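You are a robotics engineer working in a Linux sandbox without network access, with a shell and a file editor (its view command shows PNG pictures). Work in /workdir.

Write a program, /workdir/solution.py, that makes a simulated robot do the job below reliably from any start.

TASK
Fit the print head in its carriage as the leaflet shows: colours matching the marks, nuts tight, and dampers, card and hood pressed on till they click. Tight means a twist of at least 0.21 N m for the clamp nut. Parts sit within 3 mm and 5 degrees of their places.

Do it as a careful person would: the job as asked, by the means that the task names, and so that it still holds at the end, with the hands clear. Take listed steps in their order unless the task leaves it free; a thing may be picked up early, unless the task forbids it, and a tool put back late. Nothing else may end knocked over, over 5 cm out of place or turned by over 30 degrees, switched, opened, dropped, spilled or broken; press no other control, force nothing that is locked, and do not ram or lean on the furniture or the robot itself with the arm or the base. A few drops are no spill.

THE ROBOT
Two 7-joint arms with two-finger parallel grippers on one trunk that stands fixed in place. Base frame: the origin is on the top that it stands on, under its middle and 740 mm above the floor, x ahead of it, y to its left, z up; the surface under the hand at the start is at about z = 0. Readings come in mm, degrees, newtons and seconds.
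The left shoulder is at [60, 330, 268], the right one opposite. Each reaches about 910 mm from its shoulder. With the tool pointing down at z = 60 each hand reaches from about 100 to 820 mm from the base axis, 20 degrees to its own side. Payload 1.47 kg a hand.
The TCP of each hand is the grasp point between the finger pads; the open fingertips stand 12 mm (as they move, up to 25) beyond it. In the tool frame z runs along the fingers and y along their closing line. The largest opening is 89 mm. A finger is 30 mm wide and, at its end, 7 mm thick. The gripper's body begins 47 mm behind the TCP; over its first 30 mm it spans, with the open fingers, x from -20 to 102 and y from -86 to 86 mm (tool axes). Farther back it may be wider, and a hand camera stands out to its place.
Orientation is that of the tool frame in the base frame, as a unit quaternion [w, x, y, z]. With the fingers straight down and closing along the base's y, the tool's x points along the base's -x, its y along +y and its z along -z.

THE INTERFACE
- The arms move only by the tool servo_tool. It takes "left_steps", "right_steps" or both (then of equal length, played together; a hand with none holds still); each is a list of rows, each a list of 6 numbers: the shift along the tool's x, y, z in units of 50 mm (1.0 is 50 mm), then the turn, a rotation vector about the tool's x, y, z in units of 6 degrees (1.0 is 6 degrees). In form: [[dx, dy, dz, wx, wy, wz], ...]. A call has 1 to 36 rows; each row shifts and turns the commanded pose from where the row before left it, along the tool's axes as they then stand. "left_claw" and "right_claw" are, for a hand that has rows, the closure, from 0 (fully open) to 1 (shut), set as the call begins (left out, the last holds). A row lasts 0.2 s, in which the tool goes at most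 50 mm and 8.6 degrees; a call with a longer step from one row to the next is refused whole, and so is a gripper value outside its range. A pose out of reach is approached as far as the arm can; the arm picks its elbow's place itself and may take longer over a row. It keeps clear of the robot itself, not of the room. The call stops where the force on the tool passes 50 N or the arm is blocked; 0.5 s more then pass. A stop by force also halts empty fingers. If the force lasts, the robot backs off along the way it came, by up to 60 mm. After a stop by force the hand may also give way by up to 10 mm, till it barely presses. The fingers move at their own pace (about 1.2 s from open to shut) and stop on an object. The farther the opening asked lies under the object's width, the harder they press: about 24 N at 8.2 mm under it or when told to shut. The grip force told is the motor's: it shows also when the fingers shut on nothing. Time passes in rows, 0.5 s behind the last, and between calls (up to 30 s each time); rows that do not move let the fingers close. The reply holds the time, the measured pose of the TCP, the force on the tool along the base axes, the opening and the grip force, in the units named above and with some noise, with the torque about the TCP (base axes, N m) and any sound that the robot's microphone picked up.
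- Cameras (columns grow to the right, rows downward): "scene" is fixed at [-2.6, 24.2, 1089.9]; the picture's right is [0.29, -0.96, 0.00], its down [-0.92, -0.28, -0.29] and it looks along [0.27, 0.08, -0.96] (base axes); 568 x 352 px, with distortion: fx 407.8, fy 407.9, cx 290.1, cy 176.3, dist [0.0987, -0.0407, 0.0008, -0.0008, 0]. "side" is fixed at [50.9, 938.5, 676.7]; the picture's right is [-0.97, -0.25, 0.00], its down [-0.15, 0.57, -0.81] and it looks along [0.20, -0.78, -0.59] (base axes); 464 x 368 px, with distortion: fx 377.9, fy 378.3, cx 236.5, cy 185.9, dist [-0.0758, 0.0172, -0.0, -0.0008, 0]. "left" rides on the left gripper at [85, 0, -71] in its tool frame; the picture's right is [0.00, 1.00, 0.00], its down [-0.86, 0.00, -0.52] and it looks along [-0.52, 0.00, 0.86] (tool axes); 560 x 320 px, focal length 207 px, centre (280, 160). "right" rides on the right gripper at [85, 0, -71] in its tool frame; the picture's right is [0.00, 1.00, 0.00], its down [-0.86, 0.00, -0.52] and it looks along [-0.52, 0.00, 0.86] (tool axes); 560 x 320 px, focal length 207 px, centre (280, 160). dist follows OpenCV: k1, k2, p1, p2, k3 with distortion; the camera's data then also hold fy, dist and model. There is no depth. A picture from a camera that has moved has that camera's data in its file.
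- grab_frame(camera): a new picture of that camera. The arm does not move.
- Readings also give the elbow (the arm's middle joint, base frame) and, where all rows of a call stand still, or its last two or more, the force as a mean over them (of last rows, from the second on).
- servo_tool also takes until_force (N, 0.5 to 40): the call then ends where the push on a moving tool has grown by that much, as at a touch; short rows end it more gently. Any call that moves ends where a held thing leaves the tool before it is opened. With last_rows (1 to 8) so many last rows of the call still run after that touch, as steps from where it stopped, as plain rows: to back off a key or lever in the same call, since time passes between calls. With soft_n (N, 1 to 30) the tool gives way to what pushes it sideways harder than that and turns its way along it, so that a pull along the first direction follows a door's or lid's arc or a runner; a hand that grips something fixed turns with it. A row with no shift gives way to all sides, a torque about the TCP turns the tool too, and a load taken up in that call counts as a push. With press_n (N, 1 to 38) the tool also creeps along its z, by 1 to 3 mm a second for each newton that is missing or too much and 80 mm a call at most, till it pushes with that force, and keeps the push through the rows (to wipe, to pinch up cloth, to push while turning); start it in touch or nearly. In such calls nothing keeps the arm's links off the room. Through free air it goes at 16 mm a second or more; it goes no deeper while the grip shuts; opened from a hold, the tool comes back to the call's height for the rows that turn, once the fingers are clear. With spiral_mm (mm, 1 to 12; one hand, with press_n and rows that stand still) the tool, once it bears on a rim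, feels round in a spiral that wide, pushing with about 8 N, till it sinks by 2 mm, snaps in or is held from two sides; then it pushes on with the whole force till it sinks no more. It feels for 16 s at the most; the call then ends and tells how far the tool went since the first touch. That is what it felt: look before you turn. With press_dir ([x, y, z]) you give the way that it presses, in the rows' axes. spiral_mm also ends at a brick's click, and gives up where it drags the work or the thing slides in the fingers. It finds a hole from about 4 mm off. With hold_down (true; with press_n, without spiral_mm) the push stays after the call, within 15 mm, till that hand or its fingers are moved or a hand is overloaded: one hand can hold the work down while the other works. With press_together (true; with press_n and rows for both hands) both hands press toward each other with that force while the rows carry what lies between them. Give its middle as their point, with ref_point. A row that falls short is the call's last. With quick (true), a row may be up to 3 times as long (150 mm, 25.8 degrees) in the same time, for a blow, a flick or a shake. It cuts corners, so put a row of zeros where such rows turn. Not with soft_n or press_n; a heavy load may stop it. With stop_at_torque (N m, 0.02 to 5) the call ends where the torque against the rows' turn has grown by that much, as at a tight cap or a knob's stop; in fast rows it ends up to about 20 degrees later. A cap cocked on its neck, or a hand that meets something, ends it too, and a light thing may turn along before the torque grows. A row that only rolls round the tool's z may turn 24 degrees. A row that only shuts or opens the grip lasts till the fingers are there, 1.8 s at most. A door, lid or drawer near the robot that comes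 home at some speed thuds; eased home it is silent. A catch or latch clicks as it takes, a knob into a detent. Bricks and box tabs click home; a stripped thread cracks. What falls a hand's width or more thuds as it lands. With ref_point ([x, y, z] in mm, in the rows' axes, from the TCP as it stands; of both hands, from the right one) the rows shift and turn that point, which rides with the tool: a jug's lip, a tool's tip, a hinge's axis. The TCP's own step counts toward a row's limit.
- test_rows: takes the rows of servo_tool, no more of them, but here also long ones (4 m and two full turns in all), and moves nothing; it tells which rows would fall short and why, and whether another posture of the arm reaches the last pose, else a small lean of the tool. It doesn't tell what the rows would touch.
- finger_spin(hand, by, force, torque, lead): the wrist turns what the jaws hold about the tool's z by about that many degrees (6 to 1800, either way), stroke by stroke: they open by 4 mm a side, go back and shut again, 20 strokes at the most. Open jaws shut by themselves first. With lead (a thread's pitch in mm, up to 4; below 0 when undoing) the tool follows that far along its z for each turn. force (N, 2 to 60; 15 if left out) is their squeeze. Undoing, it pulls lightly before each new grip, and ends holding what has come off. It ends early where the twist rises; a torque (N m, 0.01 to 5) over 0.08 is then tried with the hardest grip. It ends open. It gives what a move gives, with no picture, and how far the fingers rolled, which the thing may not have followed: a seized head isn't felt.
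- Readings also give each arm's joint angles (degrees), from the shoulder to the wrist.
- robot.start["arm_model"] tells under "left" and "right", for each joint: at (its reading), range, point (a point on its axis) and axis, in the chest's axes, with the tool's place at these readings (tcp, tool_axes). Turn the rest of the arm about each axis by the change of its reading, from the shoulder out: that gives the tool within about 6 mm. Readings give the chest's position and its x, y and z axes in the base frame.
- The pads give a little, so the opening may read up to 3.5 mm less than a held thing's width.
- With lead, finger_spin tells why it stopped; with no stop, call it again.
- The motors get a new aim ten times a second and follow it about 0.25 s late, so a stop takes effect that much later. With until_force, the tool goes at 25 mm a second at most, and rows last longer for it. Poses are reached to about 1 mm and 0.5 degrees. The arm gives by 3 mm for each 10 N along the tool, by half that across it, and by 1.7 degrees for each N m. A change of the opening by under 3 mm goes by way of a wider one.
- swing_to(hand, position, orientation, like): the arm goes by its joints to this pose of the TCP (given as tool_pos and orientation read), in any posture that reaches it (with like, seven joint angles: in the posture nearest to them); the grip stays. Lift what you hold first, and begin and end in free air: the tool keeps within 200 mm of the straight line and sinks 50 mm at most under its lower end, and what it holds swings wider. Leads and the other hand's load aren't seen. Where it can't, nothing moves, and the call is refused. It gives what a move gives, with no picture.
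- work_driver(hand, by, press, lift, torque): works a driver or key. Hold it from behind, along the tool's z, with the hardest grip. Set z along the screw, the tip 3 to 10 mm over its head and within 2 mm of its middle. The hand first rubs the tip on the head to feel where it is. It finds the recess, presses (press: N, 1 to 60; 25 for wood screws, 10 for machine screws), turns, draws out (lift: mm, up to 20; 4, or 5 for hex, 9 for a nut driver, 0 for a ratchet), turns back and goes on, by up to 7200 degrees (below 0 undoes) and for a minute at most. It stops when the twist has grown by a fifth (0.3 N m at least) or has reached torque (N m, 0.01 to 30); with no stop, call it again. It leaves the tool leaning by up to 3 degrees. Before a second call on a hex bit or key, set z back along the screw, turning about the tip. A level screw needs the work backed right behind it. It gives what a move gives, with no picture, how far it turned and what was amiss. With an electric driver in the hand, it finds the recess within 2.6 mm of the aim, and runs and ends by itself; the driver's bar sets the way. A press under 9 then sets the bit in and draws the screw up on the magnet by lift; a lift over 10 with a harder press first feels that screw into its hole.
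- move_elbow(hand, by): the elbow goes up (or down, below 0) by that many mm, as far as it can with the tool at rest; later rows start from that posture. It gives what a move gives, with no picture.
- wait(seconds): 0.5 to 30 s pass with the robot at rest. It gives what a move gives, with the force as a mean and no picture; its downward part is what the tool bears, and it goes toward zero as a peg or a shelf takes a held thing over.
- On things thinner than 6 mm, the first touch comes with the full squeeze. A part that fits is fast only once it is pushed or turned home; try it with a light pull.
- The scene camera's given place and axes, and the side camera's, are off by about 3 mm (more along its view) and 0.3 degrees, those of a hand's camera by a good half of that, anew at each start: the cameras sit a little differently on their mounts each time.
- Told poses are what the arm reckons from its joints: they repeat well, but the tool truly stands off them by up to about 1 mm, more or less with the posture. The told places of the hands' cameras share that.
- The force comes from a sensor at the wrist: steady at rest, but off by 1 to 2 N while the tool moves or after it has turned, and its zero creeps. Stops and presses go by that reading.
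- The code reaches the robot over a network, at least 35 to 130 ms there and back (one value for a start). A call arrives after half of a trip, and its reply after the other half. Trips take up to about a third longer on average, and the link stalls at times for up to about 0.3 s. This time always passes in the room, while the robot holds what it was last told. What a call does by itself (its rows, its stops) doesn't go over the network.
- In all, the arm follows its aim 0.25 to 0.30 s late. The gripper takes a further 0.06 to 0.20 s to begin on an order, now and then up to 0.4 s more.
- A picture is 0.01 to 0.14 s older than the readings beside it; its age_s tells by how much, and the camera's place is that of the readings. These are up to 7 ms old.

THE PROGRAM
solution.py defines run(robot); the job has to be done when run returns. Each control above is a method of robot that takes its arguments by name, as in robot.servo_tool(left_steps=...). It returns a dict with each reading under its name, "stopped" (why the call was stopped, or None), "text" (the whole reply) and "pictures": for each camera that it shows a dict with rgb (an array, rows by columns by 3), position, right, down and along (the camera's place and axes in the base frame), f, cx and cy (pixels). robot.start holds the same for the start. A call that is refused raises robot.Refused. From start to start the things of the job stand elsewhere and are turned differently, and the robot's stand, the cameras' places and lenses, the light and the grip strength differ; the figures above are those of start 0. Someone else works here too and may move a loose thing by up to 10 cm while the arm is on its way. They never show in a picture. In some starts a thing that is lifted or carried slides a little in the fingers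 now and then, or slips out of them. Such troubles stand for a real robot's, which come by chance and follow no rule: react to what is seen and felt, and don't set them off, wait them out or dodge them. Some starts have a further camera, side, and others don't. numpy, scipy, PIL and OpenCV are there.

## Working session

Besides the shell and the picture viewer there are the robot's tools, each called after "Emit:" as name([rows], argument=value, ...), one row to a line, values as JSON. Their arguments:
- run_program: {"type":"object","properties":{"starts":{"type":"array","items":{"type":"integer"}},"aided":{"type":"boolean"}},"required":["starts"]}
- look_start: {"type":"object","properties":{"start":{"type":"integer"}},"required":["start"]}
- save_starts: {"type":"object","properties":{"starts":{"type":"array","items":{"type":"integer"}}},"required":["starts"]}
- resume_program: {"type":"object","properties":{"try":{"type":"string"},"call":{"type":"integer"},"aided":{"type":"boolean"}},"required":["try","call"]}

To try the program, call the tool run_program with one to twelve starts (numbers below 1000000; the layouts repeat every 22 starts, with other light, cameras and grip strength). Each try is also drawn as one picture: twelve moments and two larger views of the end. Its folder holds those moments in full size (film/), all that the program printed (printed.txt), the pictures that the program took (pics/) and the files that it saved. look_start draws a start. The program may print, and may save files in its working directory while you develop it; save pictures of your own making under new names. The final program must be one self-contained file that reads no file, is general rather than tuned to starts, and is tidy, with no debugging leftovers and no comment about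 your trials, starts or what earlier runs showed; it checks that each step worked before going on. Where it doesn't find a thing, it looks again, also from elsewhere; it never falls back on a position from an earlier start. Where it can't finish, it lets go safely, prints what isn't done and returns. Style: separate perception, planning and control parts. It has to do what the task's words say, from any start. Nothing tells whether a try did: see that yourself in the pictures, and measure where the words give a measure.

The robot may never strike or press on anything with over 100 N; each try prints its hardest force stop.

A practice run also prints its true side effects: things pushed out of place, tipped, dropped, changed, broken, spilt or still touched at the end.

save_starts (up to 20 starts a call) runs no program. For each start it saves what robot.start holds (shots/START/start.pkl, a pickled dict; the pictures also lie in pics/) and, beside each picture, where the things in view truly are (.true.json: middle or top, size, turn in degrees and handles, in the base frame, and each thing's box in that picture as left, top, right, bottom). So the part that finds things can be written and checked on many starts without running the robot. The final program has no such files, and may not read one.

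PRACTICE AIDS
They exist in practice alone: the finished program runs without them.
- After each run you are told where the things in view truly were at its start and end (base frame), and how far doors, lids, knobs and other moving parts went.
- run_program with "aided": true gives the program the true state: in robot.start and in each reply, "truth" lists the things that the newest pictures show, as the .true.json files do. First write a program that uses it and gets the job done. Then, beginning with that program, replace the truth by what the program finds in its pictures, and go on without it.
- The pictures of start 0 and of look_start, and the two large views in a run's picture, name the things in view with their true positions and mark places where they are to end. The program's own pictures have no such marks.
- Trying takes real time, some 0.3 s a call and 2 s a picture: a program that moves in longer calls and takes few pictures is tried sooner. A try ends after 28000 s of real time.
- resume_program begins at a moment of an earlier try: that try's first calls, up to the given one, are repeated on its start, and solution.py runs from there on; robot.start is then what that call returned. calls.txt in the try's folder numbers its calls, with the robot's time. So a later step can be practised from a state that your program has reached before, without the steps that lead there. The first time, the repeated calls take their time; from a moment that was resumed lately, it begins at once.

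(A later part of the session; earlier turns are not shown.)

View /workdir/v/m.png

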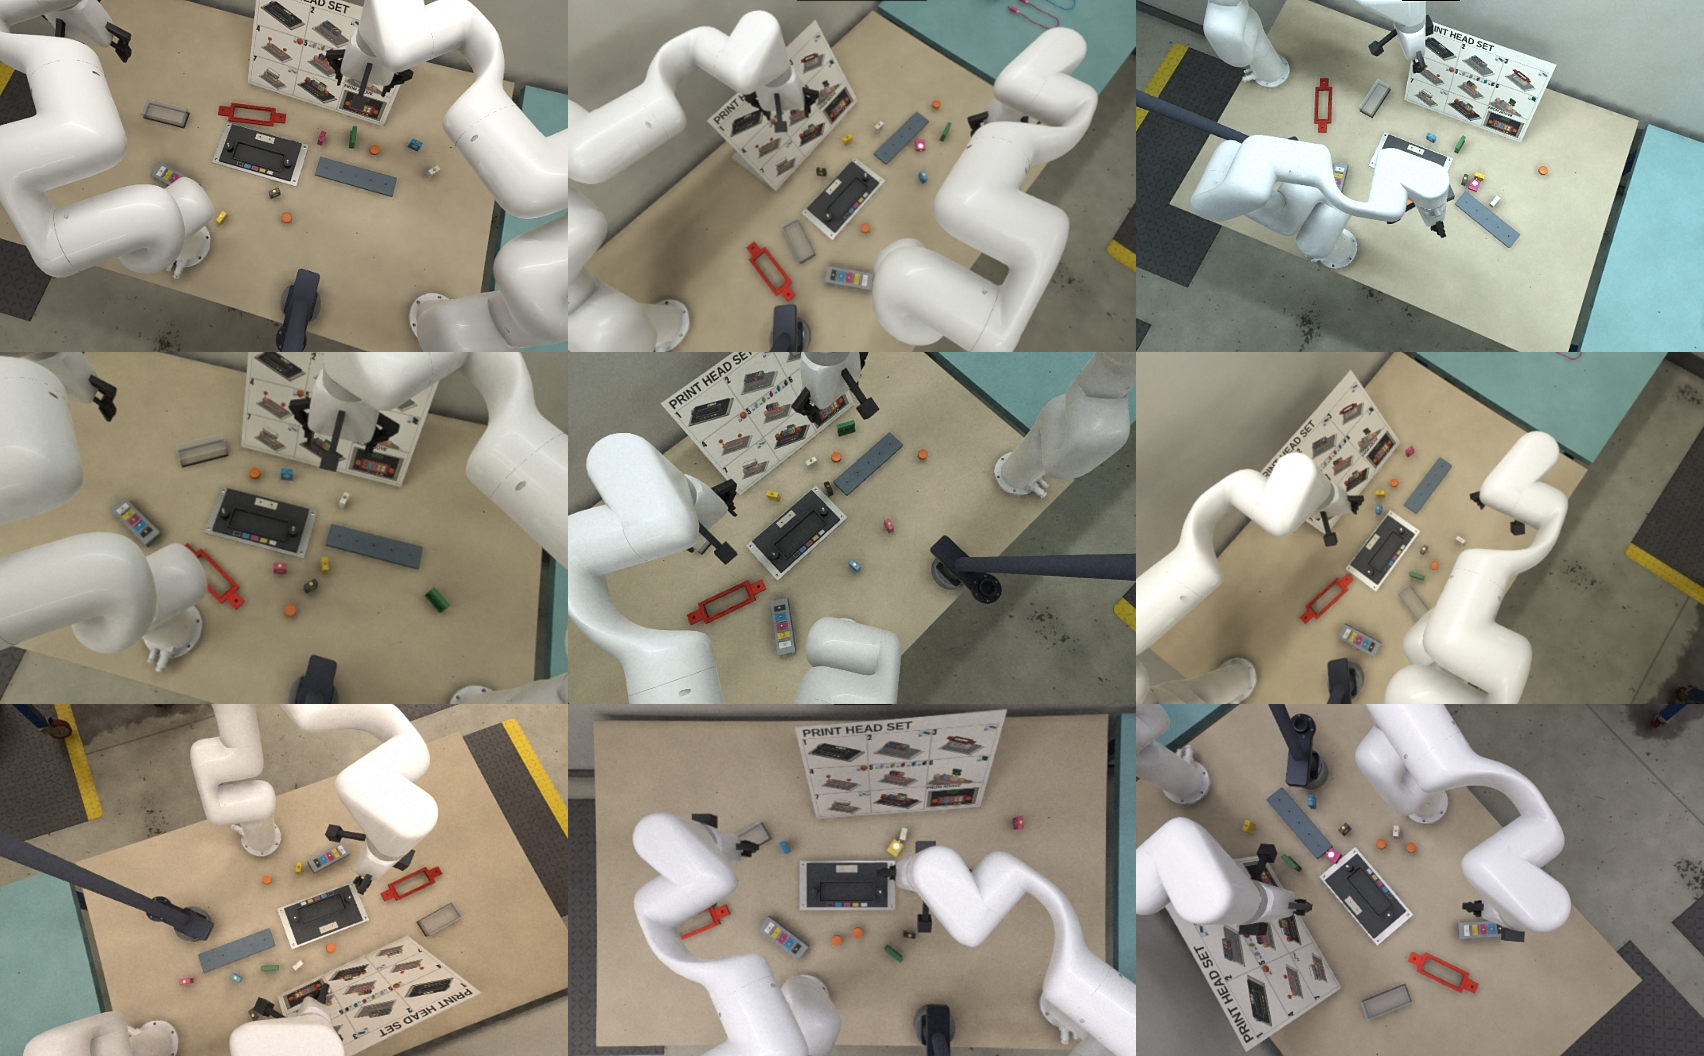

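View /workdir/v/r.png

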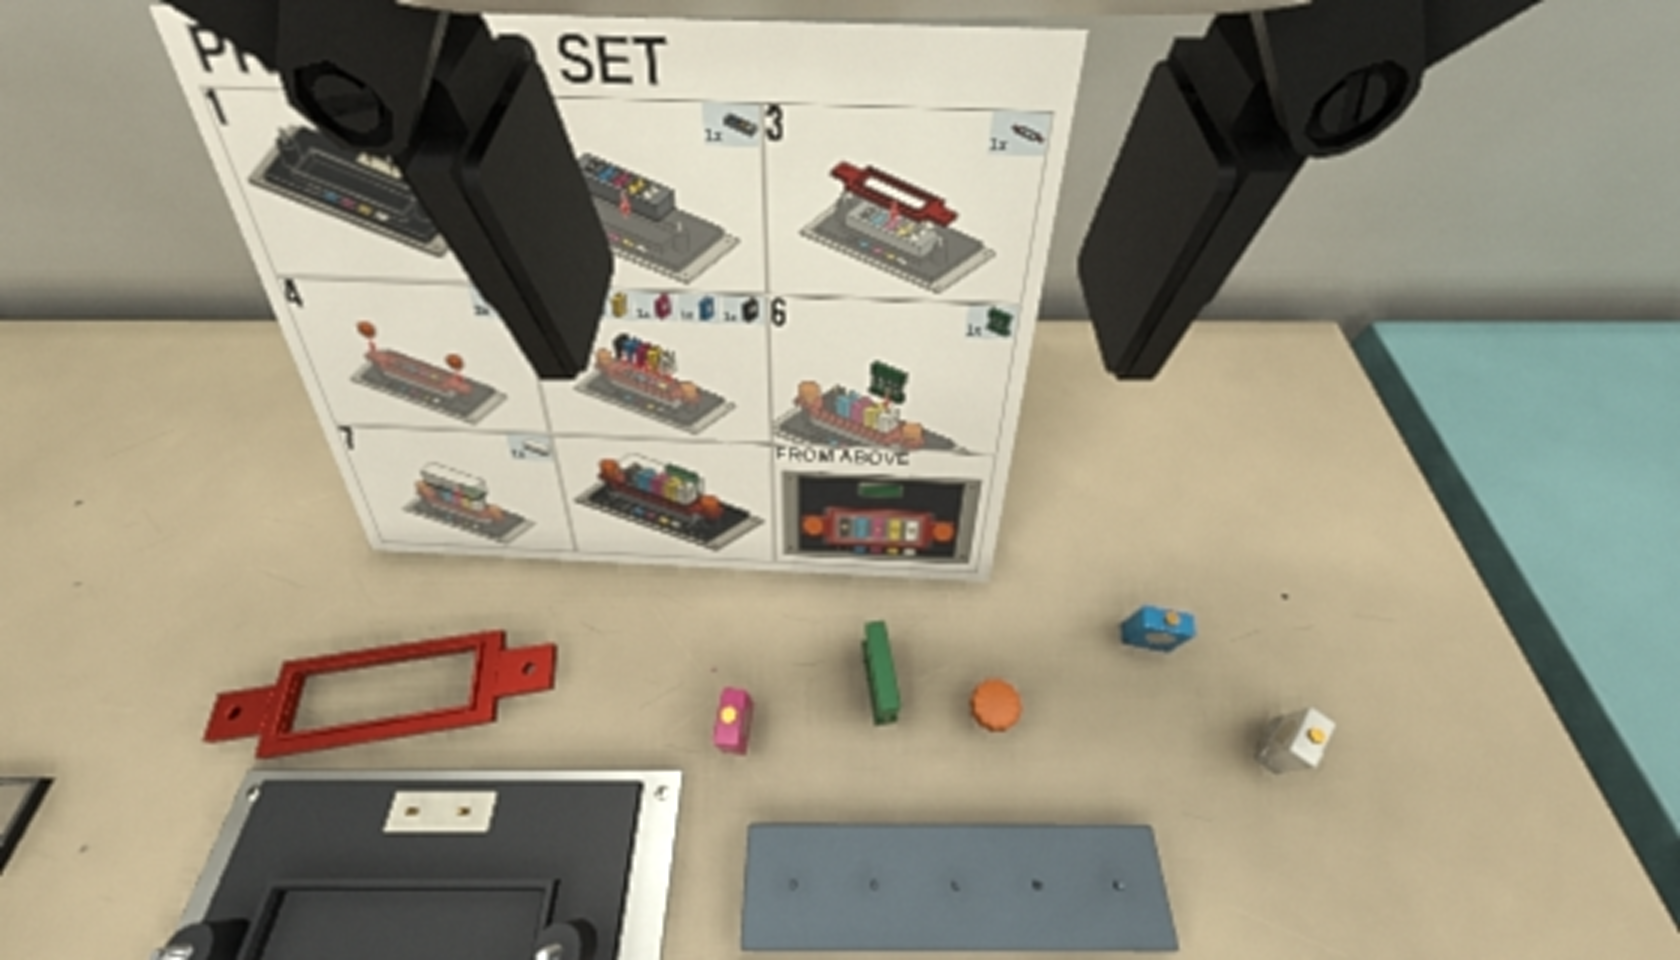

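```bash
cd /workdir && cat > /tmp/a.py <<'E'
import pickle, json, numpy as np,os
def tr(i):
    d={}
    for c in ['scene','left','right','side']:
        try:
            for t in json.load(open(f'shots/{i}/pics/000_{c}.true.json'))['things']:
                d[(t['name'],tuple(t['centre']))]=t
        except FileNotFoundError: pass
    return d
for i in [20,21,22,23,24,29,35,38,39]:
    s=pickle.load(open(f'shots/{i}/start.pkl','rb'))
    print(i, s['left_tool_pos'], s['right_tool_pos'],list(s['pictures']), s['pictures']['scene']['position'])
    print('  ','; '.join(f"{t['name'].replace(' ','')[-9:]} {[int(x) for x in t['centre']]} {t['yaw']:.0f} {t['tilt']}" for t in tr(i).values()))
for i in range(40):
    if os.path.exists(f'shots/{i}/start.pkl'):
        s=pickle.load(open(f'shots/{i}/start.pkl','rb'))
        print(i,s['arm_model']['left']['point'][0],s['arm_model']['right']['point'][0],s['pictures']['left']['f'],s['pictures']['right']['f'],s['pictures']['left']['rgb'].shape,s['pictures']['scene']['f'],s['pictures']['side']['position'])
E
python3 /tmp/a.py
cat > /tmp/m.py <<'E'
import cv2, numpy as np
ims=[cv2.imread(f'shots/{i}/pics/000_side.png') for i in range(12)]
cv2.imwrite('v/m.png',np.vstack([np.hstack(ims[r*4:r*4+4]) for r in range(3)]))
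E
python3 /tmp/m.py
```

```text
20 [461.7, 32.2, 311.4] [378.3, -353.5, 300.6] ['scene', 'right', 'left', 'side'] [ -97.6 -312.8 1120.8]
   printhead [98, -199, 17] 106 0; lampframe [191, 168, 7] 116 0; clampnut [351, -300, 10] -21 0; clampnut [587, -504, 10] 117 0; ackdamper [529, -123, 20] 153 0; yandamper [271, -222, 20] -18 0; ntadamper [459, -100, 20] 92 0; lowdamper [765, -304, 20] -70 0; itedamper [585, -222, 20] 166 0; rivercard [299, -400, 23] -50 0; amperhood [169, -69, 19] 7 0; adleaflet [592, 57, 133] -44 0; pegboard [580, -346, 8] -45 0
21 [390.7, -30.9, 280.1] [366.8, -526.7, 330.8] ['scene', 'right', 'left', 'side'] [ 223.7 -395.4 1113.6]
   printhead [180, -84, 17] 107 0; lampframe [138, 136, 7] 1 0; clampnut [553, -164, 10] -125 0; clampnut [434, -425, 10] 108 0; ackdamper [273, -333, 20] -7 0; yandamper [631, -283, 20] 168 0; ntadamper [650, -320, 20] 143 0; lowdamper [486, -114, 20] -130 0; itedamper [610, -482, 20] 8 0; rivercard [511, -371, 23] 132 0; amperhood [247, -254, 19] 33 0; adleaflet [649, -61, 133] -42 0; pegboard [580, -346, 8] -45 0
22 [416.5, 504.0, 325.7] [457.9, 66.9, 277.0] ['scene', 'right', 'left', 'side'] [ -62.4  -36.9 1059.6]
   printhead [212, 418, 17] 77 0; lampframe [463, 281, 7] -81 0; clampnut [197, 96, 10] -7 0; clampnut [454, -87, 10] 122 0; ackdamper [252, 146, 20] -139 0; yandamper [498, -191, 20] -12 0; ntadamper [444, 65, 20] -96 0; lowdamper [147, 260, 20] -108 0; itedamper [434, -251, 20] 48 0; rivercard [470, -19, 23] 8 0; amperhood [389, 517, 19] 92 0; adleaflet [642, 111, 133] -93 0; pegboard [365, -55, 8] -90 0
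23 [318.5, -34.8, 367.5] [388.4, -398.9, 283.1] ['scene', 'right', 'left', 'side'] [ 619.9 -313.6 1055.2]
   printhead [134, -159, 17] -104 0; lampframe [173, 62, 7] -143 0; clampnut [684, -495, 10] 96 0; clampnut [271, -216, 10] 125 0; ackdamper [461, -93, 20] 167 0; yandamper [419, -409, 20] -72 0; ntadamper [533, -419, 7] 32 90; lowdamper [568, -183, 20] -150 0; itedamper [606, -290, 20] 41 0; rivercard [570, -505, 23] -32 0; amperhood [250, -19, 19] -155 0; pegboard [571, -363, 8] -48 0; adleaflet [633, -16, 133] -42 0
24 [462.7, -4.0, 351.9] [413.3, -489.7, 314.5] ['scene', 'right', 'left', 'side'] [ 127.  -322.5 1137.3]
   printhead [132, -135, 17] 57 0; lampframe [181, 143, 7] -112 0; clampnut [763, -354, 10] 156 0; clampnut [323, -286, 10] -114 0; ackdamper [515, -286, 20] 136 0; yandamper [471, -111, 20] 38 0; ntadamper [540, -310, 7] 46 90; lowdamper [563, -295, 20] 46 0; itedamper [576, -387, 15] 117 90; rivercard [549, -171, 23] 38 0; amperhood [350, 93, 19] -143 0; adleaflet [658, -22, 133] -44 0; pegboard [530, -429, 8] -63 0
29 [443.3, 474.5, 339.8] [461.9, 29.0, 304.3] ['scene', 'right', 'left', 'side'] [ 205.9   57.1 1184.9]
   printhead [220, 384, 17] 53 0; lampframe [255, 622, 7] 112 0; clampnut [213, 247, 10] 111 0; clampnut [233, 193, 10] 25 0; ackdamper [230, 60, 20] 167 0; yandamper [454, 378, 20] 116 0; ntadamper [511, -211, 20] 97 0; lowdamper [453, 95, 7] 161 90; itedamper [485, 75, 20] -103 0; rivercard [181, 100, 23] -128 0; amperhood [468, 481, 19] -60 0; adleaflet [638, 96, 133] -86 0; pegboard [365, -55, 8] -90 0
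35 [406.6, 497.7, 340.2] [384.7, 72.6, 359.0] ['scene', 'right', 'left', 'side'] [ 136.6  104.2 1051. ]
   printhead [239, 389, 17] -78 0; lampframe [604, 436, 7] 50 0; clampnut [493, 183, 10] 107 0; clampnut [176, 284, 10] -112 0; ackdamper [315, -4, 20] 153 0; yandamper [313, 290, 9] 135 95; ntadamper [130, 194, 20] 126 0; lowdamper [273, 52, 10] 45 85; itedamper [282, -69, 20] -131 0; rivercard [41, 119, 23] 27 0; amperhood [422, 510, 19] -137 0; adleaflet [544, -9, 133] -138 0; pegboard [148, -14, 8] -135 0
38 [327.7, 454.4, 367.7] [462.1, 32.1, 276.8] ['scene', 'right', 'left', 'side'] [  25.8   93.3 1013.4]
   printhead [233, 499, 17] 10 0; lampframe [392, 467, 7] -120 0; clampnut [236, -6, 10] -4 0; clampnut [148, 141, 10] 166 0; ackdamper [315, 89, 24] -162 18; yandamper [166, 90, 20] 95 0; ntadamper [459, 50, 20] 97 0; lowdamper [275, 200, 23] 80 12; itedamper [467, 140, 20] 69 0; rivercard [460, -85, 23] -179 0; amperhood [599, 421, 19] 94 0; adleaflet [622, 86, 133] -94 0; pegboard [365, -55, 8] -90 0
39 [423.4, 504.5, 315.4] [461.0, 31.2, 326.2] ['scene', 'right', 'left', 'side'] [ -14.5  164.7 1060. ]
   printhead [332, 413, 17] -125 0; lampframe [515, 365, 7] -139 0; clampnut [178, -154, 10] -133 0; clampnut [238, -76, 10] -138 0; ackdamper [170, 271, 20] 159 0; yandamper [504, 189, 20] -58 0; ntadamper [189, 44, 30] 171 0; lowdamper [306, 305, 20] 125 0; itedamper [468, 164, 20] -149 0; rivercard [31, 140, 23] -105 0; amperhood [610, 246, 19] 112 0; adleaflet [503, -45, 133] -130 0
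0 [60.0, 330.0, 0.0] [60.0, -330.0, 0.0] 207.4 207.4 (320, 560, 3) 407.8 [ 50.9 938.5 676.7]
1 [60.0, 330.0, 0.0] [60.0, -330.0, 0.0] 207.4 207.4 (320, 560, 3) 349.3 [  785.  -1545.1  1176.2]
2 [60.0, 330.0, 0.0] [60.0, -330.0, 0.0] 207.4 207.4 (320, 560, 3) 459.8 [ 522.5 -935.3  821.2]
3 [60.0, 330.0, 0.0] [60.0, -330.0, 0.0] 207.4 207.4 (320, 560, 3) 451.1 [ 24.5 865.8 680.9]
4 [60.0, 330.0, 0.0] [60.0, -330.0, 0.0] 207.4 207.4 (320, 560, 3) 401.2 [ 578.3 -303.2  872.2]
5 [60.0, 330.0, 0.0] [60.0, -330.0, 0.0] 207.4 207.4 (320, 560, 3) 325.7 [ 439.7 -909.5  815.1]
6 [60.0, 330.0, 0.0] [60.0, -330.0, 0.0] 207.4 207.4 (320, 560, 3) 361.8 [365.7 958.  760.2]
7 [60.0, 330.0, 0.0] [60.0, -330.0, 0.0] 207.4 207.4 (320, 560, 3) 459.8 [-52.9 905.6 898.1]
8 [60.0, 330.0, 0.0] [60.0, -330.0, 0.0] 207.4 207.4 (320, 560, 3) 401.5 [-1018.7   -72.3  1210.4]
9 [60.0, 330.0, 0.0] [60.0, -330.0, 0.0] 207.4 207.4 (320, 560, 3) 364.2 [ 375.4 1291.  1432.6]
10 [60.0, 330.0, 0.0] [60.0, -330.0, 0.0] 207.4 207.4 (320, 560, 3) 343.1 [-668.8 1301.9 1068.6]
11 [60.0, 330.0, 0.0] [60.0, -330.0, 0.0] 207.4 207.4 (320, 560, 3) 381.8 [-747.1  205.3  919.4]
12 [60.0, 330.0, 0.0] [60.0, -330.0, 0.0] 207.4 207.4 (320, 560, 3) 355.6 [ 387.9 -814.7 1053.4]
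13 [60.0, 330.0, 0.0] [60.0, -330.0, 0.0] 207.4 207.4 (320, 560, 3) 345.1 [ 759.9 1302.4  873.1]
14 [60.0, 330.0, 0.0] [60.0, -330.0, 0.0] 207.4 207.4 (320, 560, 3) 365.0 [-721.5   63.4 1466.6]
15 [60.0, 330.0, 0.0] [60.0, -330.0, 0.0] 207.4 207.4 (320, 560, 3) 310.4 [-343.8 -119.1  887.9]
16 [60.0, 330.0, 0.0] [60.0, -330.0, 0.0] 207.4 207.4 (320, 560, 3) 316.0 [-129.4  381.  1332.9]
17 [60.0, 330.0, 0.0] [60.0, -330.0, 0.0] 207.4 207.4 (320, 560, 3) 316.9 [-623.2 -280.4  918.2]
18 [60.0, 330.0, 0.0] [60.0, -330.0, 0.0] 207.4 207.4 (320, 560, 3) 459.8 [-53.5 747.8 805.2]
19 [60.0, 330.0, 0.0] [60.0, -330.0, 0.0] 207.4 207.4 (320, 560, 3) 311.6 [855.9 434.3 890.2]
20 [60.0, 330.0, 0.0] [60.0, -330.0, 0.0] 207.4 207.4 (320, 560, 3) 459.8 [  417.9 -1172.   1149.6]
21 [60.0, 330.0, 0.0] [60.0, -330.0, 0.0] 207.4 207.4 (320, 560, 3) 439.7 [ 625.8 -801.2  841.4]
22 [60.0, 330.0, 0.0] [60.0, -330.0, 0.0] 207.4 207.4 (320, 560, 3) 396.7 [ 519.  -594.2  692.8]
23 [60.0, 330.0, 0.0] [60.0, -330.0, 0.0] 207.4 207.4 (320, 560, 3) 400.6 [  727.6 -1332.9  1418.8]
24 [60.0, 330.0, 0.0] [60.0, -330.0, 0.0] 207.4 207.4 (320, 560, 3) 459.8 [  829.9 -1127.6  1008.2]
25 [60.0, 330.0, 0.0] [60.0, -330.0, 0.0] 207.4 207.4 (320, 560, 3) 413.4 [-258.8 -337.3  689.9]
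26 [60.0, 330.0, 0.0] [60.0, -330.0, 0.0] 207.4 207.4 (320, 560, 3) 324.8 [ -41.8 1189.1  849.8]
27 [60.0, 330.0, 0.0] [60.0, -330.0, 0.0] 207.4 207.4 (320, 560, 3) 316.3 [-297.8  -26.5  851. ]
28 [60.0, 330.0, 0.0] [60.0, -330.0, 0.0] 207.4 207.4 (320, 560, 3) 375.9 [ 237.9 1001.7  703.2]
29 [60.0, 330.0, 0.0] [60.0, -330.0, 0.0] 207.4 207.4 (320, 560, 3) 402.3 [-73.7 838.5 946.3]
31 [60.0, 330.0, 0.0] [60.0, -330.0, 0.0] 207.4 207.4 (320, 560, 3) 431.3 [-227.1 -330.3  823.7]
32 [60.0, 330.0, 0.0] [60.0, -330.0, 0.0] 207.4 207.4 (320, 560, 3) 304.4 [-219.6 -246.6  866.1]
33 [60.0, 330.0, 0.0] [60.0, -330.0, 0.0] 207.4 207.4 (320, 560, 3) 368.4 [-473.2 -211.9  606.3]
34 [60.0, 330.0, 0.0] [60.0, -330.0, 0.0] 207.4 207.4 (320, 560, 3) 403.1 [440.1 901.6 691.6]
35 [60.0, 330.0, 0.0] [60.0, -330.0, 0.0] 207.4 207.4 (320, 560, 3) 390.0 [ 603.2 1061.4  667.1]
37 [60.0, 330.0, 0.0] [60.0, -330.0, 0.0] 207.4 207.4 (320, 560, 3) 266.7 [-521.1 -171.3  654.5]
38 [60.0, 330.0, 0.0] [60.0, -330.0, 0.0] 207.4 207.4 (320, 560, 3) 372.9 [ 87.3 930.1 688. ]
39 [60.0, 330.0, 0.0] [60.0, -330.0, 0.0] 207.4 207.4 (320, 560, 3) 446.9 [884.9 502.7 808.6]
```

View /workdir/v/m.png

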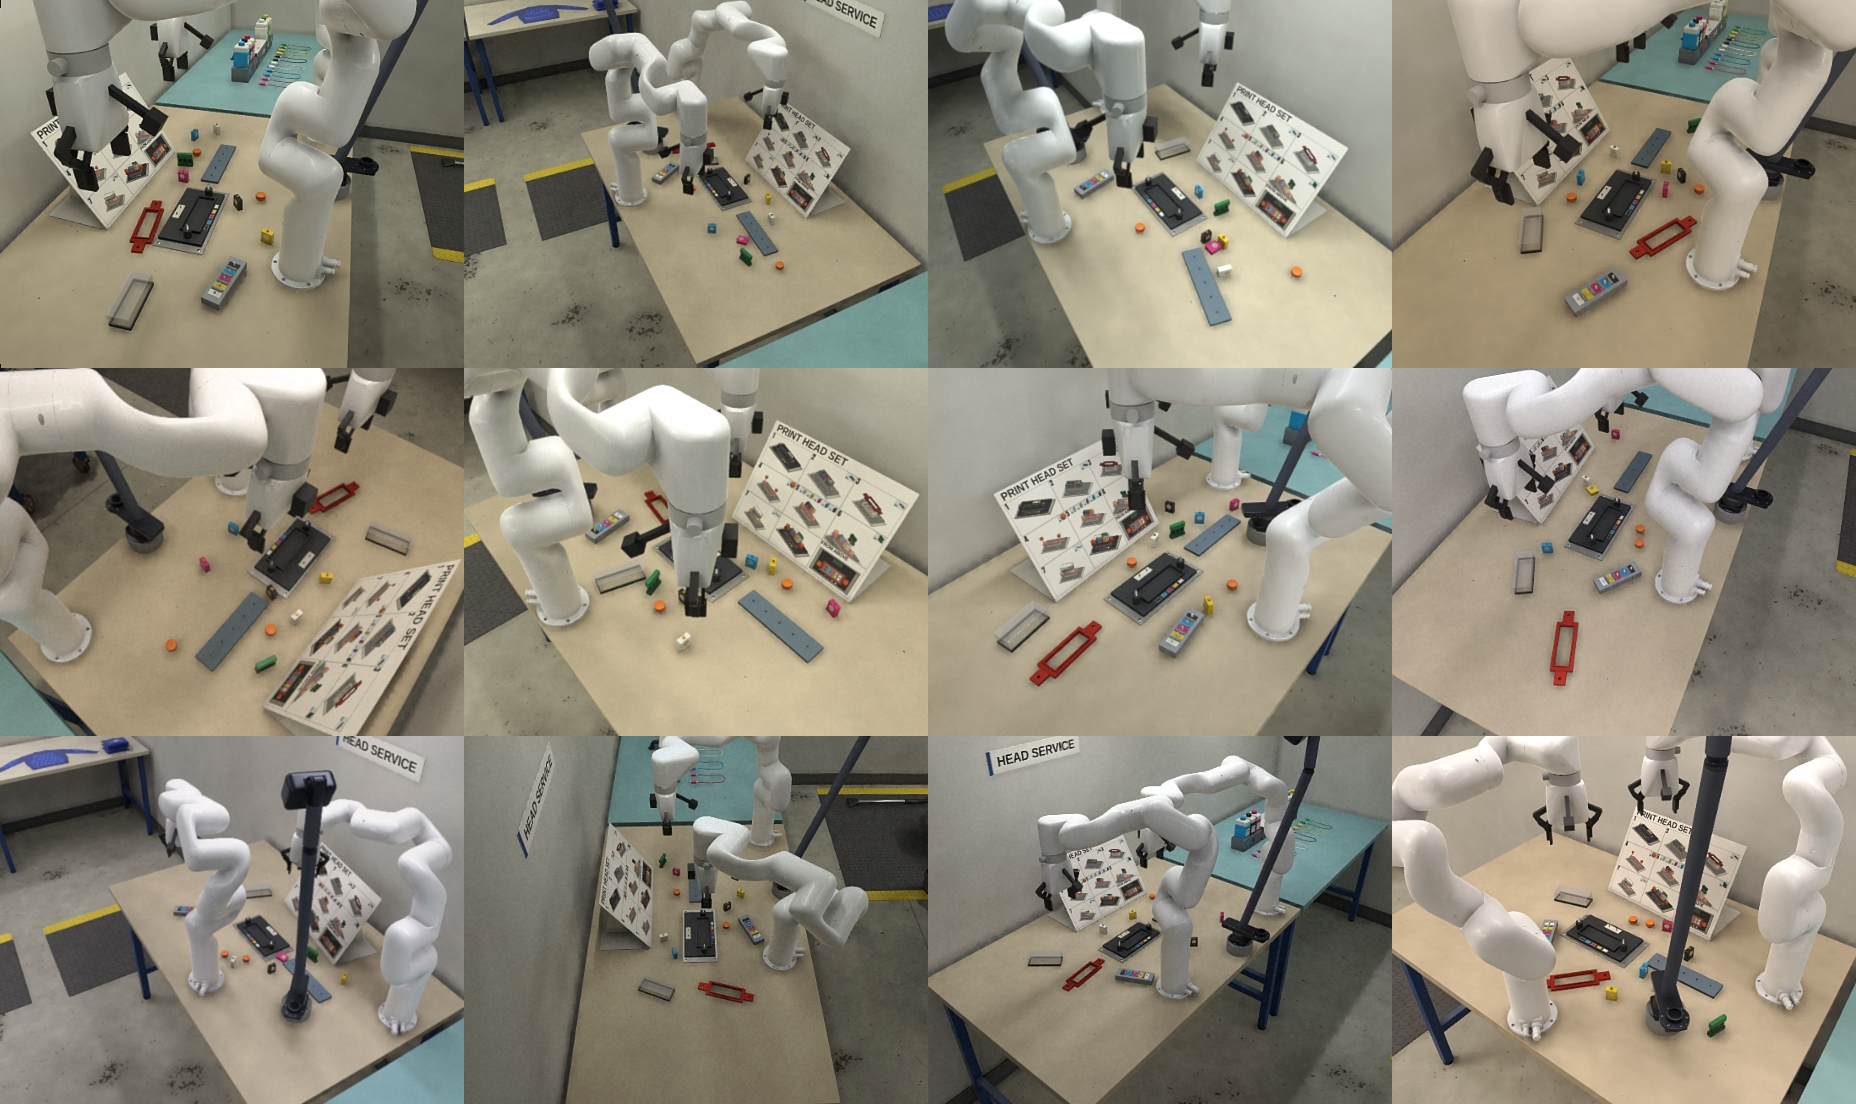

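```bash
cd /workdir && mkdir -p dev && cat > dev/base0.py <<'E'
import numpy as np, pickle, time, cv2
from scipy.spatial.transform import Rotation as Rot
def q2R(q): return Rot.from_quat([q[1],q[2],q[3],q[0]]).as_matrix()
def R2q(R):
    x,y,z,w=Rot.from_matrix(R).as_quat(); return [w,x,y,z]
def Rz(a): return Rot.from_euler('z',a,degrees=True).as_matrix()
def Ry(a): return Rot.from_euler('y',a,degrees=True).as_matrix()
def Rx(a): return Rot.from_euler('x',a,degrees=True).as_matrix()
DOWN=np.diag([-1.,1,-1])
def down(yaw): return Rz(yaw)@DOWN
CAMP=np.array([85.,0,-71]); CAMA=np.array([-0.5171,0,0.856])
class Bot:
    def __init__(s,robot):
        s.r=robot; s.last=robot.start; s.log=[]
    def call(s,name,**k):
        r=getattr(s.r,name)(**k)
        if 'left_tool_pos' in r: s.last=r
        return r
    def pose(s,h): return np.array(s.last[h+'_tool_pos'],float), q2R(s.last[h+'_orientation'])
    def rows(s,p,R,p1,R1,step=40,turn=8):
        rv=Rot.from_matrix(R.T@R1).as_rotvec(degrees=True)
        n=max(1,int(np.ceil(max(np.linalg.norm(p1-p)/step,np.linalg.norm(rv)/turn))))
        out=[]
        for i in range(n):
            Ri=R@Rot.from_rotvec(rv*i/n,degrees=True).as_matrix()
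            out.append([*(Ri.T@(p1-p)/n/50),*(rv/n/6)])
        return [[float(x) for x in r] for r in out]
    def move(s,h,p1,R1,step=40,turn=8,claw=None,**k):
        p,R=s.pose(h)
        rows=s.rows(p,R,np.array(p1,float),R1,step,turn)
        if claw is not None: k[h+'_claw']=claw
        for i in range(0,len(rows),36):
            r=s.call('servo_tool',**{h+'_steps':rows[i:i+36]},**k)
            if r['stopped']: print('STOPPED',r['stopped']); break
        return r
    def snap(s,c,tag=''):
        r=s.call('grab_frame',camera=c)
        s.log.append(dict(tag=tag,cam=c,pic=r['pictures'][c],read={k:v for k,v in s.last.items() if k!='pictures'},truth=r.get('truth')))
        return r
    def look(s,h,target,yaw,dist,pitch=0,roll=0):
        R=Rz(yaw)@Rx(roll)@DOWN@Ry(pitch)
        p=np.array(target,float)-R@CAMA*dist-R@CAMP
        return s.move(h,p,R)
    def save(s): pickle.dump(s.log,open('log.pkl','wb'))
E
cat > dev/e1.py <<'E'
def run(robot):
    b=Bot(robot)
    print([a for a in dir(robot) if not a.startswith('_')])
    t=time.time()
    r=b.move('right',[430,60,330],down(0)); print(time.time()-t); print(r['text'], list(r), list(r['pictures']))
    t=time.time();r=b.snap('right'); print(time.time()-t,r['text'],list(r))
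    r=robot.test_rows(right_steps=[[0,0,0,0,0,10]]*6); print(r)
    r=robot.test_rows(right_steps=[[0,0,0,0,0,-10]]*6); print(r)
    r=robot.test_rows(right_steps=[[2,0,0,0,0,0]]*6); print(r)
    r=robot.test_rows(right_steps=[[0,2,0,0,0,0]]*6); print(r)
    r=robot.test_rows(right_steps=[[0,0,2,0,0,0]]*6); print(r)
    r=b.move('right',[400,-200,330],down(0)); print(r['text'])
    for y in (0,110,220):
        r=b.look('left',[610,y,110],0,220,pitch=-25); print(r['text'])
        b.snap('left','leaf')
        r=b.look('left',[580,y,50],0,180,pitch=-15); print(r['text'])
        b.snap('left','leaf')
    r=b.move('left',[350,200,200],down(0)); print(r['text'])
    for yaw in (0,-60,-120,-180):
        r=b.look('left',[360,200,10],yaw,200,pitch=20); print(r['text'])
        b.snap('left','car')
    r=b.call('wait',seconds=0.5); print(r['text'])
    for c in (0.3,0.6,0.9,1.0,0):
        r=b.call('servo_tool',left_steps=[[0]*6],left_claw=c); print(r['text']); b.snap('left','claw')
    b.save()
E
cat dev/base0.py dev/e1.py > solution.py
```

```text
(no output)
```

Emit:
run_program(starts=[0], aided=true)

```text
start 0: the program ran to its end; ended at 36 s after 40 calls; force stops 0; side effects: none; picture: runs/003_start0/film.png
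truly, at the start (base frame, mm): print head middle [212.0, 418.0, 17.0], turned 77.0 degrees; clamp frame middle [463.0, 281.0, 7.0], turned -81.0 degrees; clamp nut middle [197.0, 96.0, 10.0], turned -7.0 degrees; clamp nut middle [454.0, -87.0, 10.0], turned 122.0 degrees; black damper middle [252.0, 146.0, 20.0], turned -139.0 degrees; cyan damper middle [498.0, -191.0, 20.0], turned -12.0 degrees; magenta damper middle [444.0, 65.0, 20.0], turned -96.0 degrees; yellow damper middle [147.0, 260.0, 20.0], turned -108.0 degrees; white damper middle [434.0, -251.0, 20.0], turned 48.0 degrees; driver card middle [470.0, -19.0, 23.0], turned 8.0 degrees; damper hood middle [389.0, 517.0, 19.0], turned 92.0 degrees; print head leaflet middle [642.0, 110.0, 133.0], turned -93.0 degrees; peg board middle [365.0, -55.0, 8.0], turned -90.0 degrees
truly, at the end (base frame, mm): print head middle [212.0, 418.0, 17.0], turned 77.0 degrees; clamp frame middle [463.0, 281.0, 7.0], turned -81.0 degrees; clamp nut middle [197.0, 96.0, 10.0], turned -7.0 degrees; clamp nut middle [454.0, -87.0, 10.0], turned 122.0 degrees; black damper middle [252.0, 146.0, 20.0], turned -139.0 degrees; cyan damper middle [498.0, -191.0, 20.0], turned -12.0 degrees; magenta damper middle [444.0, 65.0, 20.0], turned -96.0 degrees; yellow damper middle [147.0, 260.0, 20.0], turned -108.0 degrees; white damper middle [434.0, -251.0, 20.0], turned 48.0 degrees; driver card middle [470.0, -19.0, 23.0], turned 8.0 degrees; damper hood middle [389.0, 517.0, 19.0], turned 92.0 degrees; peg board middle [365.0, -55.0, 8.0], turned -90.0 degrees; print head leaflet middle [642.0, 110.0, 133.0], turned -93.0 degrees
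2.8
left_tool_pos: [344.0, 200.9, 110.9]
left_orientation: [-0.001, 0.985, -0.001, 0.173]
left_ft_force: [0.5, 0.2, 0.3]
left_mean force: [0.48, 0.27, 0.26]
left_moment: [-0.02, 0.07, -0.06]
left_opening: 8.0
left_gripper_force: 0.1
left_joint angles: [-3.6, -37.5, 44.9, 171.8, 34.2, 23.9, 8.3]
left_elbow: [-86.1, 284.1, 523.0]
right_tool_pos: [400.8, -199.2, 331.0]
right_orientation: [0.001, -0.001, 1.0, 0.0]
right_ft_force: [0.2, -0.2, -0.1]
right_mean force: [0.13, -0.18, 0.0]
right_moment: [0.03, 0.02, 0.0]
right_opening: 88.8
right_gripper_force: 0.0
right_joint angles: [22.2, -22.2, -1.0, 121.9, -0.4, 80.2, -158.7]
right_elbow: [3.0, -354.0, 558.9]
left joints allow a turn about the tool's z of: [250.0, -20.0]
chest position: [-0.1, -0.0, 268.2]
chest axes: [[1.0, 0.0, 0.0], [0.0, 1.0, 0.0], [0.0, 0.0, 1.0]]
clock: 34.2
left_tool_pos: [344.0, 200.9, 110.8]
left_orientation: [-0.001, 0.985, -0.001, 0.173]
left_ft_force: [0.4, 0.3, 0.1]
left_mean force: [0.53, 0.29, 0.24]
left_moment: [-0.02, 0.05, -0.06]
left_opening: 0.0
left_gripper_force: 19.0
left_joint angles: [-3.6, -37.5, 44.9, 171.8, 34.2, 23.9, 8.3]
left_elbow: [-86.1, 284.1, 523.0]
right_tool_pos: [400.8, -199.1, 331.0]
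right_orientation: [0.001, -0.001, 1.0, 0.0]
right_ft_force: [0.0, -0.1, -0.1]
right_mean force: [0.08, -0.19, -0.07]
right_moment: [0.02, -0.01, 0.0]
right_opening: 88.8
right_gripper_force: 0.1
right_joint angles: [22.2, -22.2, -1.0, 121.9, -0.4, 80.2, -158.7]
right_elbow: [3.0, -354.0, 558.9]
left joints allow a turn about the tool's z of: [250.0, -20.0]
chest position: [-0.1, -0.0, 268.2]
chest axes: [[1.0, 0.0, 0.0], [0.0, 1.0, 0.0], [0.0, 0.0, 1.0]]
clock: 36.3
left_tool_pos: [343.9, 200.9, 110.7]
left_orientation: [-0.001, 0.985, -0.001, 0.173]
left_ft_force: [0.6, 0.2, 0.3]
left_mean force: [0.59, 0.22, 0.26]
left_moment: [-0.01, 0.08, -0.06]
left_opening: 88.4
left_gripper_force: 0.2
left_joint angles: [-3.6, -37.5, 44.9, 171.8, 34.2, 23.9, 8.3]
left_elbow: [-86.1, 284.1, 523.0]
right_tool_pos: [400.8, -199.2, 331.0]
right_orientation: [0.001, -0.001, 1.0, 0.0]
right_ft_force: [0.2, -0.2, 0.0]
right_mean force: [0.08, -0.16, -0.05]
right_moment: [0.03, 0.02, 0.0]
right_opening: 88.8
right_gripper_force: 0.1
right_joint angles: [22.2, -22.2, -1.0, 121.9, -0.4, 80.2, -158.7]
right_elbow: [3.0, -354.0, 558.9]
left joints allow a turn about the tool's z of: [250.0, -20.0]
chest position: [-0.1, -0.0, 268.2]
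chest axes: [[1.0, 0.0, 0.0], [0.0, 1.0, 0.0], [0.0, 0.0, 1.0]]
```

```bash
cd /workdir && ls runs/003_start0 runs/003_start0/pics; cat runs/003_start0/calls.txt | cut -c1-200 | head -30; grep -v -E '^(chest|right_(elbow|grip|open|mom|ft)|left_(elbow|grip|open|mom|ft))' runs/003_start0/printed.txt | cut -c1-900 | head -90; grep opening runs/003_start0/printed.txt | tail -12
```

```text
runs/003_start0:
calls.txt
film
film.png
log.pkl
pics
printed.txt
solution.py

runs/003_start0/pics:
000_left.json
000_left.png
000_right.json
000_right.png
000_scene.json
000_scene.png
000_side.json
000_side.png
002_right.json
002_right.png
011_left.json
011_left.png
013_left.json
013_left.png
015_left.json
015_left.png
017_left.json
017_left.png
020_left.json
020_left.png
022_left.json
022_left.png
026_left.json
026_left.png
028_left.json
028_left.png
030_left.json
030_left.png
033_left.json
033_left.png
036_left.json
036_left.png
038_left.json
038_left.png
041_left.json
041_left.png
043_left.json
043_left.png
045_left.json
045_left.png
1 1.0 s servo_tool
2 1.1 s grab_frame
3 1.2 s test_rows
4 1.3 s test_rows
5 1.4 s test_rows
6 1.6 s test_rows
7 1.6 s test_rows
8 4.5 s servo_tool
9 8.9 s servo_tool
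10 9.0 s grab_frame
11 10.1 s servo_tool
12 10.2 s grab_frame
13 12.4 s servo_tool
14 12.5 s grab_frame
15 13.7 s servo_tool
16 14.0 s grab_frame
17 15.5 s servo_tool
18 15.6 s grab_frame
19 16.6 s servo_tool
20 16.7 s grab_frame
21 18.8 s servo_tool
22 20.1 s servo_tool
23 20.2 s grab_frame
24 22.4 s servo_tool
25 22.6 s grab_frame
26 24.8 s servo_tool
27 24.9 s grab_frame
28 27.4 s servo_tool
29 27.5 s grab_frame
30 28.6 s wait
['Refused', 'start']
1.2277097702026367
clock: 1.0
left_tool_pos: [362.1, 528.9, 367.4]
left_orientation: [0.0, 0.0, 1.0, 0.0]
left_joint angles: [-56.0, -23.3, 17.5, 115.6, 6.9, 86.8, 139.8]
right_tool_pos: [430.3, 59.8, 329.3]
right_orientation: [0.0, 0.002, 1.0, -0.001]
right_joint angles: [34.9, 12.3, 13.5, 85.4, -3.0, 82.7, -131.3]
right joints allow a turn about the tool's z of: [310.0, -40.0]
0.6338024139404297 taken ['stopped', 'text', 'taken', 'truth', 'pictures']
{'stopped': None, 'text': 'right hand would fall short: row 6 (row 6: joint 7 at its end (1 is at the shoulder); short by 1.0 mm and 10.0 degrees; another posture of the arm reaches the last pose)', 'right hand would fall short': 'row 6 (row 6: joint 7 at its end (1 is at the shoulder); short by 1.0 mm and 10.0 degrees; another posture of the arm reaches the last pose)', 'truth': [{'name': 'print head', 'centre': [212.0, 418.0, 17.0], 'size': [132.0, 44.0, 33.0], 'yaw': 77.0, 'tilt': 0, 'foot_top_z': [0.0, 33.0]}, {'name': 'clamp frame', 'centre': [463.0, 281.0, 7.0], 'size': [198.0, 56.0, 13.0], 'yaw': -81.0, 'tilt': 0, 'foot_top_z': [0.0, 13.0]}, {'name': 'clamp nut', 'centre': [197.0, 96.0, 10.0], 'size': [28.0, 28.0, 20.0], 'yaw': -7.0, 'tilt': 0, 'foot_top_z': [0.0, 20.0]}, {'name': 'clamp nut', 'centre': [454.0, -87.0, 10.0], 'size': [28.0, 28.0, 20.0], 'yaw': 122.0, 'tilt':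 0, 'fo
{'stopped': None, 'text': 'right hand would fall short: row 2, 3, 4, 5 (row 2: joint 7 at its end (1 is at the shoulder); short by 0.0 mm and 37.0 degrees; another posture of the arm reaches the last pose)', 'right hand would fall short': 'row 2, 3, 4, 5 (row 2: joint 7 at its end (1 is at the shoulder); short by 0.0 mm and 37.0 degrees; another posture of the arm reaches the last pose)', 'truth': [{'name': 'print head', 'centre': [212.0, 418.0, 17.0], 'size': [132.0, 44.0, 33.0], 'yaw': 77.0, 'tilt': 0, 'foot_top_z': [0.0, 33.0]}, {'name': 'clamp frame', 'centre': [463.0, 281.0, 7.0], 'size': [198.0, 56.0, 13.0], 'yaw': -81.0, 'tilt': 0, 'foot_top_z': [0.0, 13.0]}, {'name': 'clamp nut', 'centre': [197.0, 96.0, 10.0], 'size': [28.0, 28.0, 20.0], 'yaw': -7.0, 'tilt': 0, 'foot_top_z': [0.0, 20.0]}, {'name': 'clamp nut', 'centre': [454.0, -87.0, 10.0], 'size': [28.0, 28.0, 20.0], 'yaw': 122
{'stopped': None, 'text': "right hand would fall short: row 5, 6 (row 5: the arm would meet the robot's body; short by 46.0 mm and 0.0 degrees; no clear posture reaches the last pose from here; it does with the tool turned by [11.0, -11.0, 0.0] degrees about the base axes)", 'right hand would fall short': "row 5, 6 (row 5: the arm would meet the robot's body; short by 46.0 mm and 0.0 degrees; no clear posture reaches the last pose from here; it does with the tool turned by [11.0, -11.0, 0.0] degrees about the base axes)", 'truth': [{'name': 'print head', 'centre': [212.0, 418.0, 17.0], 'size': [132.0, 44.0, 33.0], 'yaw': 77.0, 'tilt': 0, 'foot_top_z': [0.0, 33.0]}, {'name': 'clamp frame', 'centre': [463.0, 281.0, 7.0], 'size': [198.0, 56.0, 13.0], 'yaw': -81.0, 'tilt': 0, 'foot_top_z': [0.0, 13.0]}, {'name': 'clamp nut', 'centre': [197.0, 96.0, 10.0], 'size': [28.0, 28.0, 20.0],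 'yaw': -
{'stopped': None, 'text': 'right hand would fall short: row 2, 3, 4, 5, 6 (row 2: the arm is stretched; short by 59.0 mm and 0.0 degrees; no clear posture reaches the last pose from here)', 'right hand would fall short': 'row 2, 3, 4, 5, 6 (row 2: the arm is stretched; short by 59.0 mm and 0.0 degrees; no clear posture reaches the last pose from here)', 'truth': [{'name': 'print head', 'centre': [212.0, 418.0, 17.0], 'size': [132.0, 44.0, 33.0], 'yaw': 77.0, 'tilt': 0, 'foot_top_z': [0.0, 33.0]}, {'name': 'clamp frame', 'centre': [463.0, 281.0, 7.0], 'size': [198.0, 56.0, 13.0], 'yaw': -81.0, 'tilt': 0, 'foot_top_z': [0.0, 13.0]}, {'name': 'clamp nut', 'centre': [197.0, 96.0, 10.0], 'size': [28.0, 28.0, 20.0], 'yaw': -7.0, 'tilt': 0, 'foot_top_z': [0.0, 20.0]}, {'name': 'clamp nut', 'centre': [454.0, -87.0, 10.0], 'size': [28.0, 28.0, 20.0], 'yaw': 122.0, 'tilt': 0, 'foot_top_z': [0.0, 2
{'stopped': None, 'text': 'every row is in reach', 'every row is in reach': '', 'truth': [{'name': 'print head', 'centre': [212.0, 418.0, 17.0], 'size': [132.0, 44.0, 33.0], 'yaw': 77.0, 'tilt': 0, 'foot_top_z': [0.0, 33.0]}, {'name': 'clamp frame', 'centre': [463.0, 281.0, 7.0], 'size': [198.0, 56.0, 13.0], 'yaw': -81.0, 'tilt': 0, 'foot_top_z': [0.0, 13.0]}, {'name': 'clamp nut', 'centre': [197.0, 96.0, 10.0], 'size': [28.0, 28.0, 20.0], 'yaw': -7.0, 'tilt': 0, 'foot_top_z': [0.0, 20.0]}, {'name': 'clamp nut', 'centre': [454.0, -87.0, 10.0], 'size': [28.0, 28.0, 20.0], 'yaw': 122.0, 'tilt': 0, 'foot_top_z': [0.0, 20.0]}, {'name': 'black damper', 'centre': [252.0, 146.0, 20.0], 'size': [14.0, 30.0, 40.0], 'yaw': -139.0, 'tilt': 0, 'foot_top_z': [0.0, 40.0]}, {'name': 'cyan damper', 'centre': [498.0, -191.0, 20.0], 'size': [14.0, 30.0, 40.0], 'yaw': -12.0, 'tilt': 0, 'foot_top_z':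 [0.0, 
clock: 4.5
left_tool_pos: [362.1, 528.9, 367.4]
left_orientation: [0.0, 0.0, 1.0, 0.0]
left_joint angles: [-56.0, -23.3, 17.5, 115.6, 6.9, 86.8, 139.8]
right_tool_pos: [400.8, -199.5, 330.0]
right_orientation: [0.001, -0.001, 1.0, 0.0]
right_joint angles: [22.1, -22.2, -1.0, 122.1, -0.4, 80.0, -158.8]
right joints allow a turn about the tool's z of: [360.0, -20.0]
clock: 8.9
left_tool_pos: [534.6, -0.8, 205.3]
left_orientation: [0.217, -0.001, 0.976, -0.001]
left_joint angles: [-71.9, -80.0, 77.4, 110.5, 78.2, 73.0, 175.4]
right_tool_pos: [400.8, -199.1, 331.0]
right_orientation: [0.001, -0.001, 1.0, 0.0]
right_joint angles: [22.2, -22.2, -1.0, 121.9, -0.4, 80.2, -158.7]
left joints allow a turn about the tool's z of: [360.0, 0.0]
clock: 10.1
left_tool_pos: [550.5, -0.4, 129.1]
left_orientation: [0.13, 0.0, 0.992, 0.004]
left_joint angles: [-81.0, -79.4, 86.1, 103.5, 79.7, 76.3, 175.0]
right_tool_pos: [400.7, -199.1, 331.0]
right_orientation: [0.001, -0.001, 1.0, 0.0]
right_joint angles: [22.2, -22.2, -0.9, 121.9, -0.4, 80.2, -158.7]
left joints allow a turn about the tool's z of: [360.0, 0.0]
clock: 12.4
left_tool_pos: [534.8, 111.3, 202.3]
left_orientation: [0.215, 0.002, 0.977, -0.005]
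left_joint angles: [-72.2, -77.5, 75.3, 124.6, 80.3, 71.4, 159.4]
right_tool_pos: [400.8, -199.2, 331.0]
right_orientation: [0.001, -0.001, 1.0, 0.0]
right_joint angles: [22.2, -22.2, -1.0, 121.9, -0.4, 80.2, -158.8]
left joints allow a turn about the tool's z of: [360.0, -10.0]
clock: 13.7
left_tool_pos: [551.2, 109.8, 127.8]
left_orientation: [0.131, -0.001, 0.991, 0.001]
left_joint angles: [-81.4, -76.7, 85.1, 117.5, 81.0, 73.9, 160.1]
right_tool_pos: [400.9, -199.2, 330.9]
right_orientation: [0.001, -0.001, 1.0, 0.0]
right_joint angles: [22.2, -22.2, -1.0, 121.9, -0.4, 80.2, -158.8]
left joints allow a turn about the tool's z of: [360.0, -10.0]
clock: 15.5
left_tool_pos: [533.6, 220.3, 204.0]
left_orientation: [0.217, 0.001, 0.976, -0.002]
left_joint angles: [-77.4, -74.4, 72.6, 133.3, 81.3, 70.8, 144.2]
right_tool_pos: [400.8, -199.1, 330.9]
right_orientation: [0.001, -0.001, 1.0, 0.0]
right_joint angles: [22.2, -22.2, -1.0, 121.9, -0.3, 80.2, -158.8]
left joints allow a turn about the tool's z of: [360.0, -30.0]
clock: 16.6
left_tool_pos: [551.3, 220.3, 127.9]
left_orientation: [0.13, -0.002, 0.992, 0.001]
left_joint angles: [-87.6, -73.5, 83.9, 125.7, 81.6, 72.8, 145.1]
right_tool_pos: [400.7, -199.2, 331.0]
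right_orientation: [0.001, -0.001, 1.0, 0.0]
right_joint angles: [22.2, -22.2, -0.9, 121.9, -0.4, 80.1, -158.7]
left joints allow a turn about the tool's z of: [360.0, -30.0]
clock: 18.8
left_tool_pos: [349.2, 199.6, 200.0]
left_orientation: [0.003, 0.001, 1.0, 0.003]
left_joint angles: [-52.5, -67.9, 58.3, 143.8, 51.9, 88.6, 157.6]
right_tool_pos: [400.8, -199.1, 330.9]
right_orientation: [0.0, -0.001, 1.0, 0.001]
right_joint angles: [22.2, -22.1, -1.0, 121.9, -0.3, 80.2, -158.8]
left joints allow a turn about the tool's z of: [360.0, 0.0]
clock: 20.1
left_tool_pos: [377.3, 198.7, 110.6]
left_orientation: [-0.178, 0.0, 0.984, -0.004]
left_joint angles: [-78.8, -54.3, 85.8, 130.2, 51.0, 89.6, 156.4]
right_tool_pos: [400.7, -199.1, 331.0]
right_orientation: [0.001, -0.001, 1.0, 0.0]
right_joint angles: [22.2, -22.2, -0.9, 122.0, -0.4, 80.1, -158.7]
left joints allow a turn about the tool's z of: [360.0, -30.0]
clock: 22.4
left_tool_pos: [368.0, 186.4, 110.2]
left_opening: 88.8
right_opening: 88.8
left_opening: 62.0
right_opening: 88.8
left_opening: 36.0
right_opening: 88.8
left_opening: 8.0
right_opening: 88.8
left_opening: 0.0
right_opening: 88.8
left_opening: 88.4
right_opening: 88.8
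```

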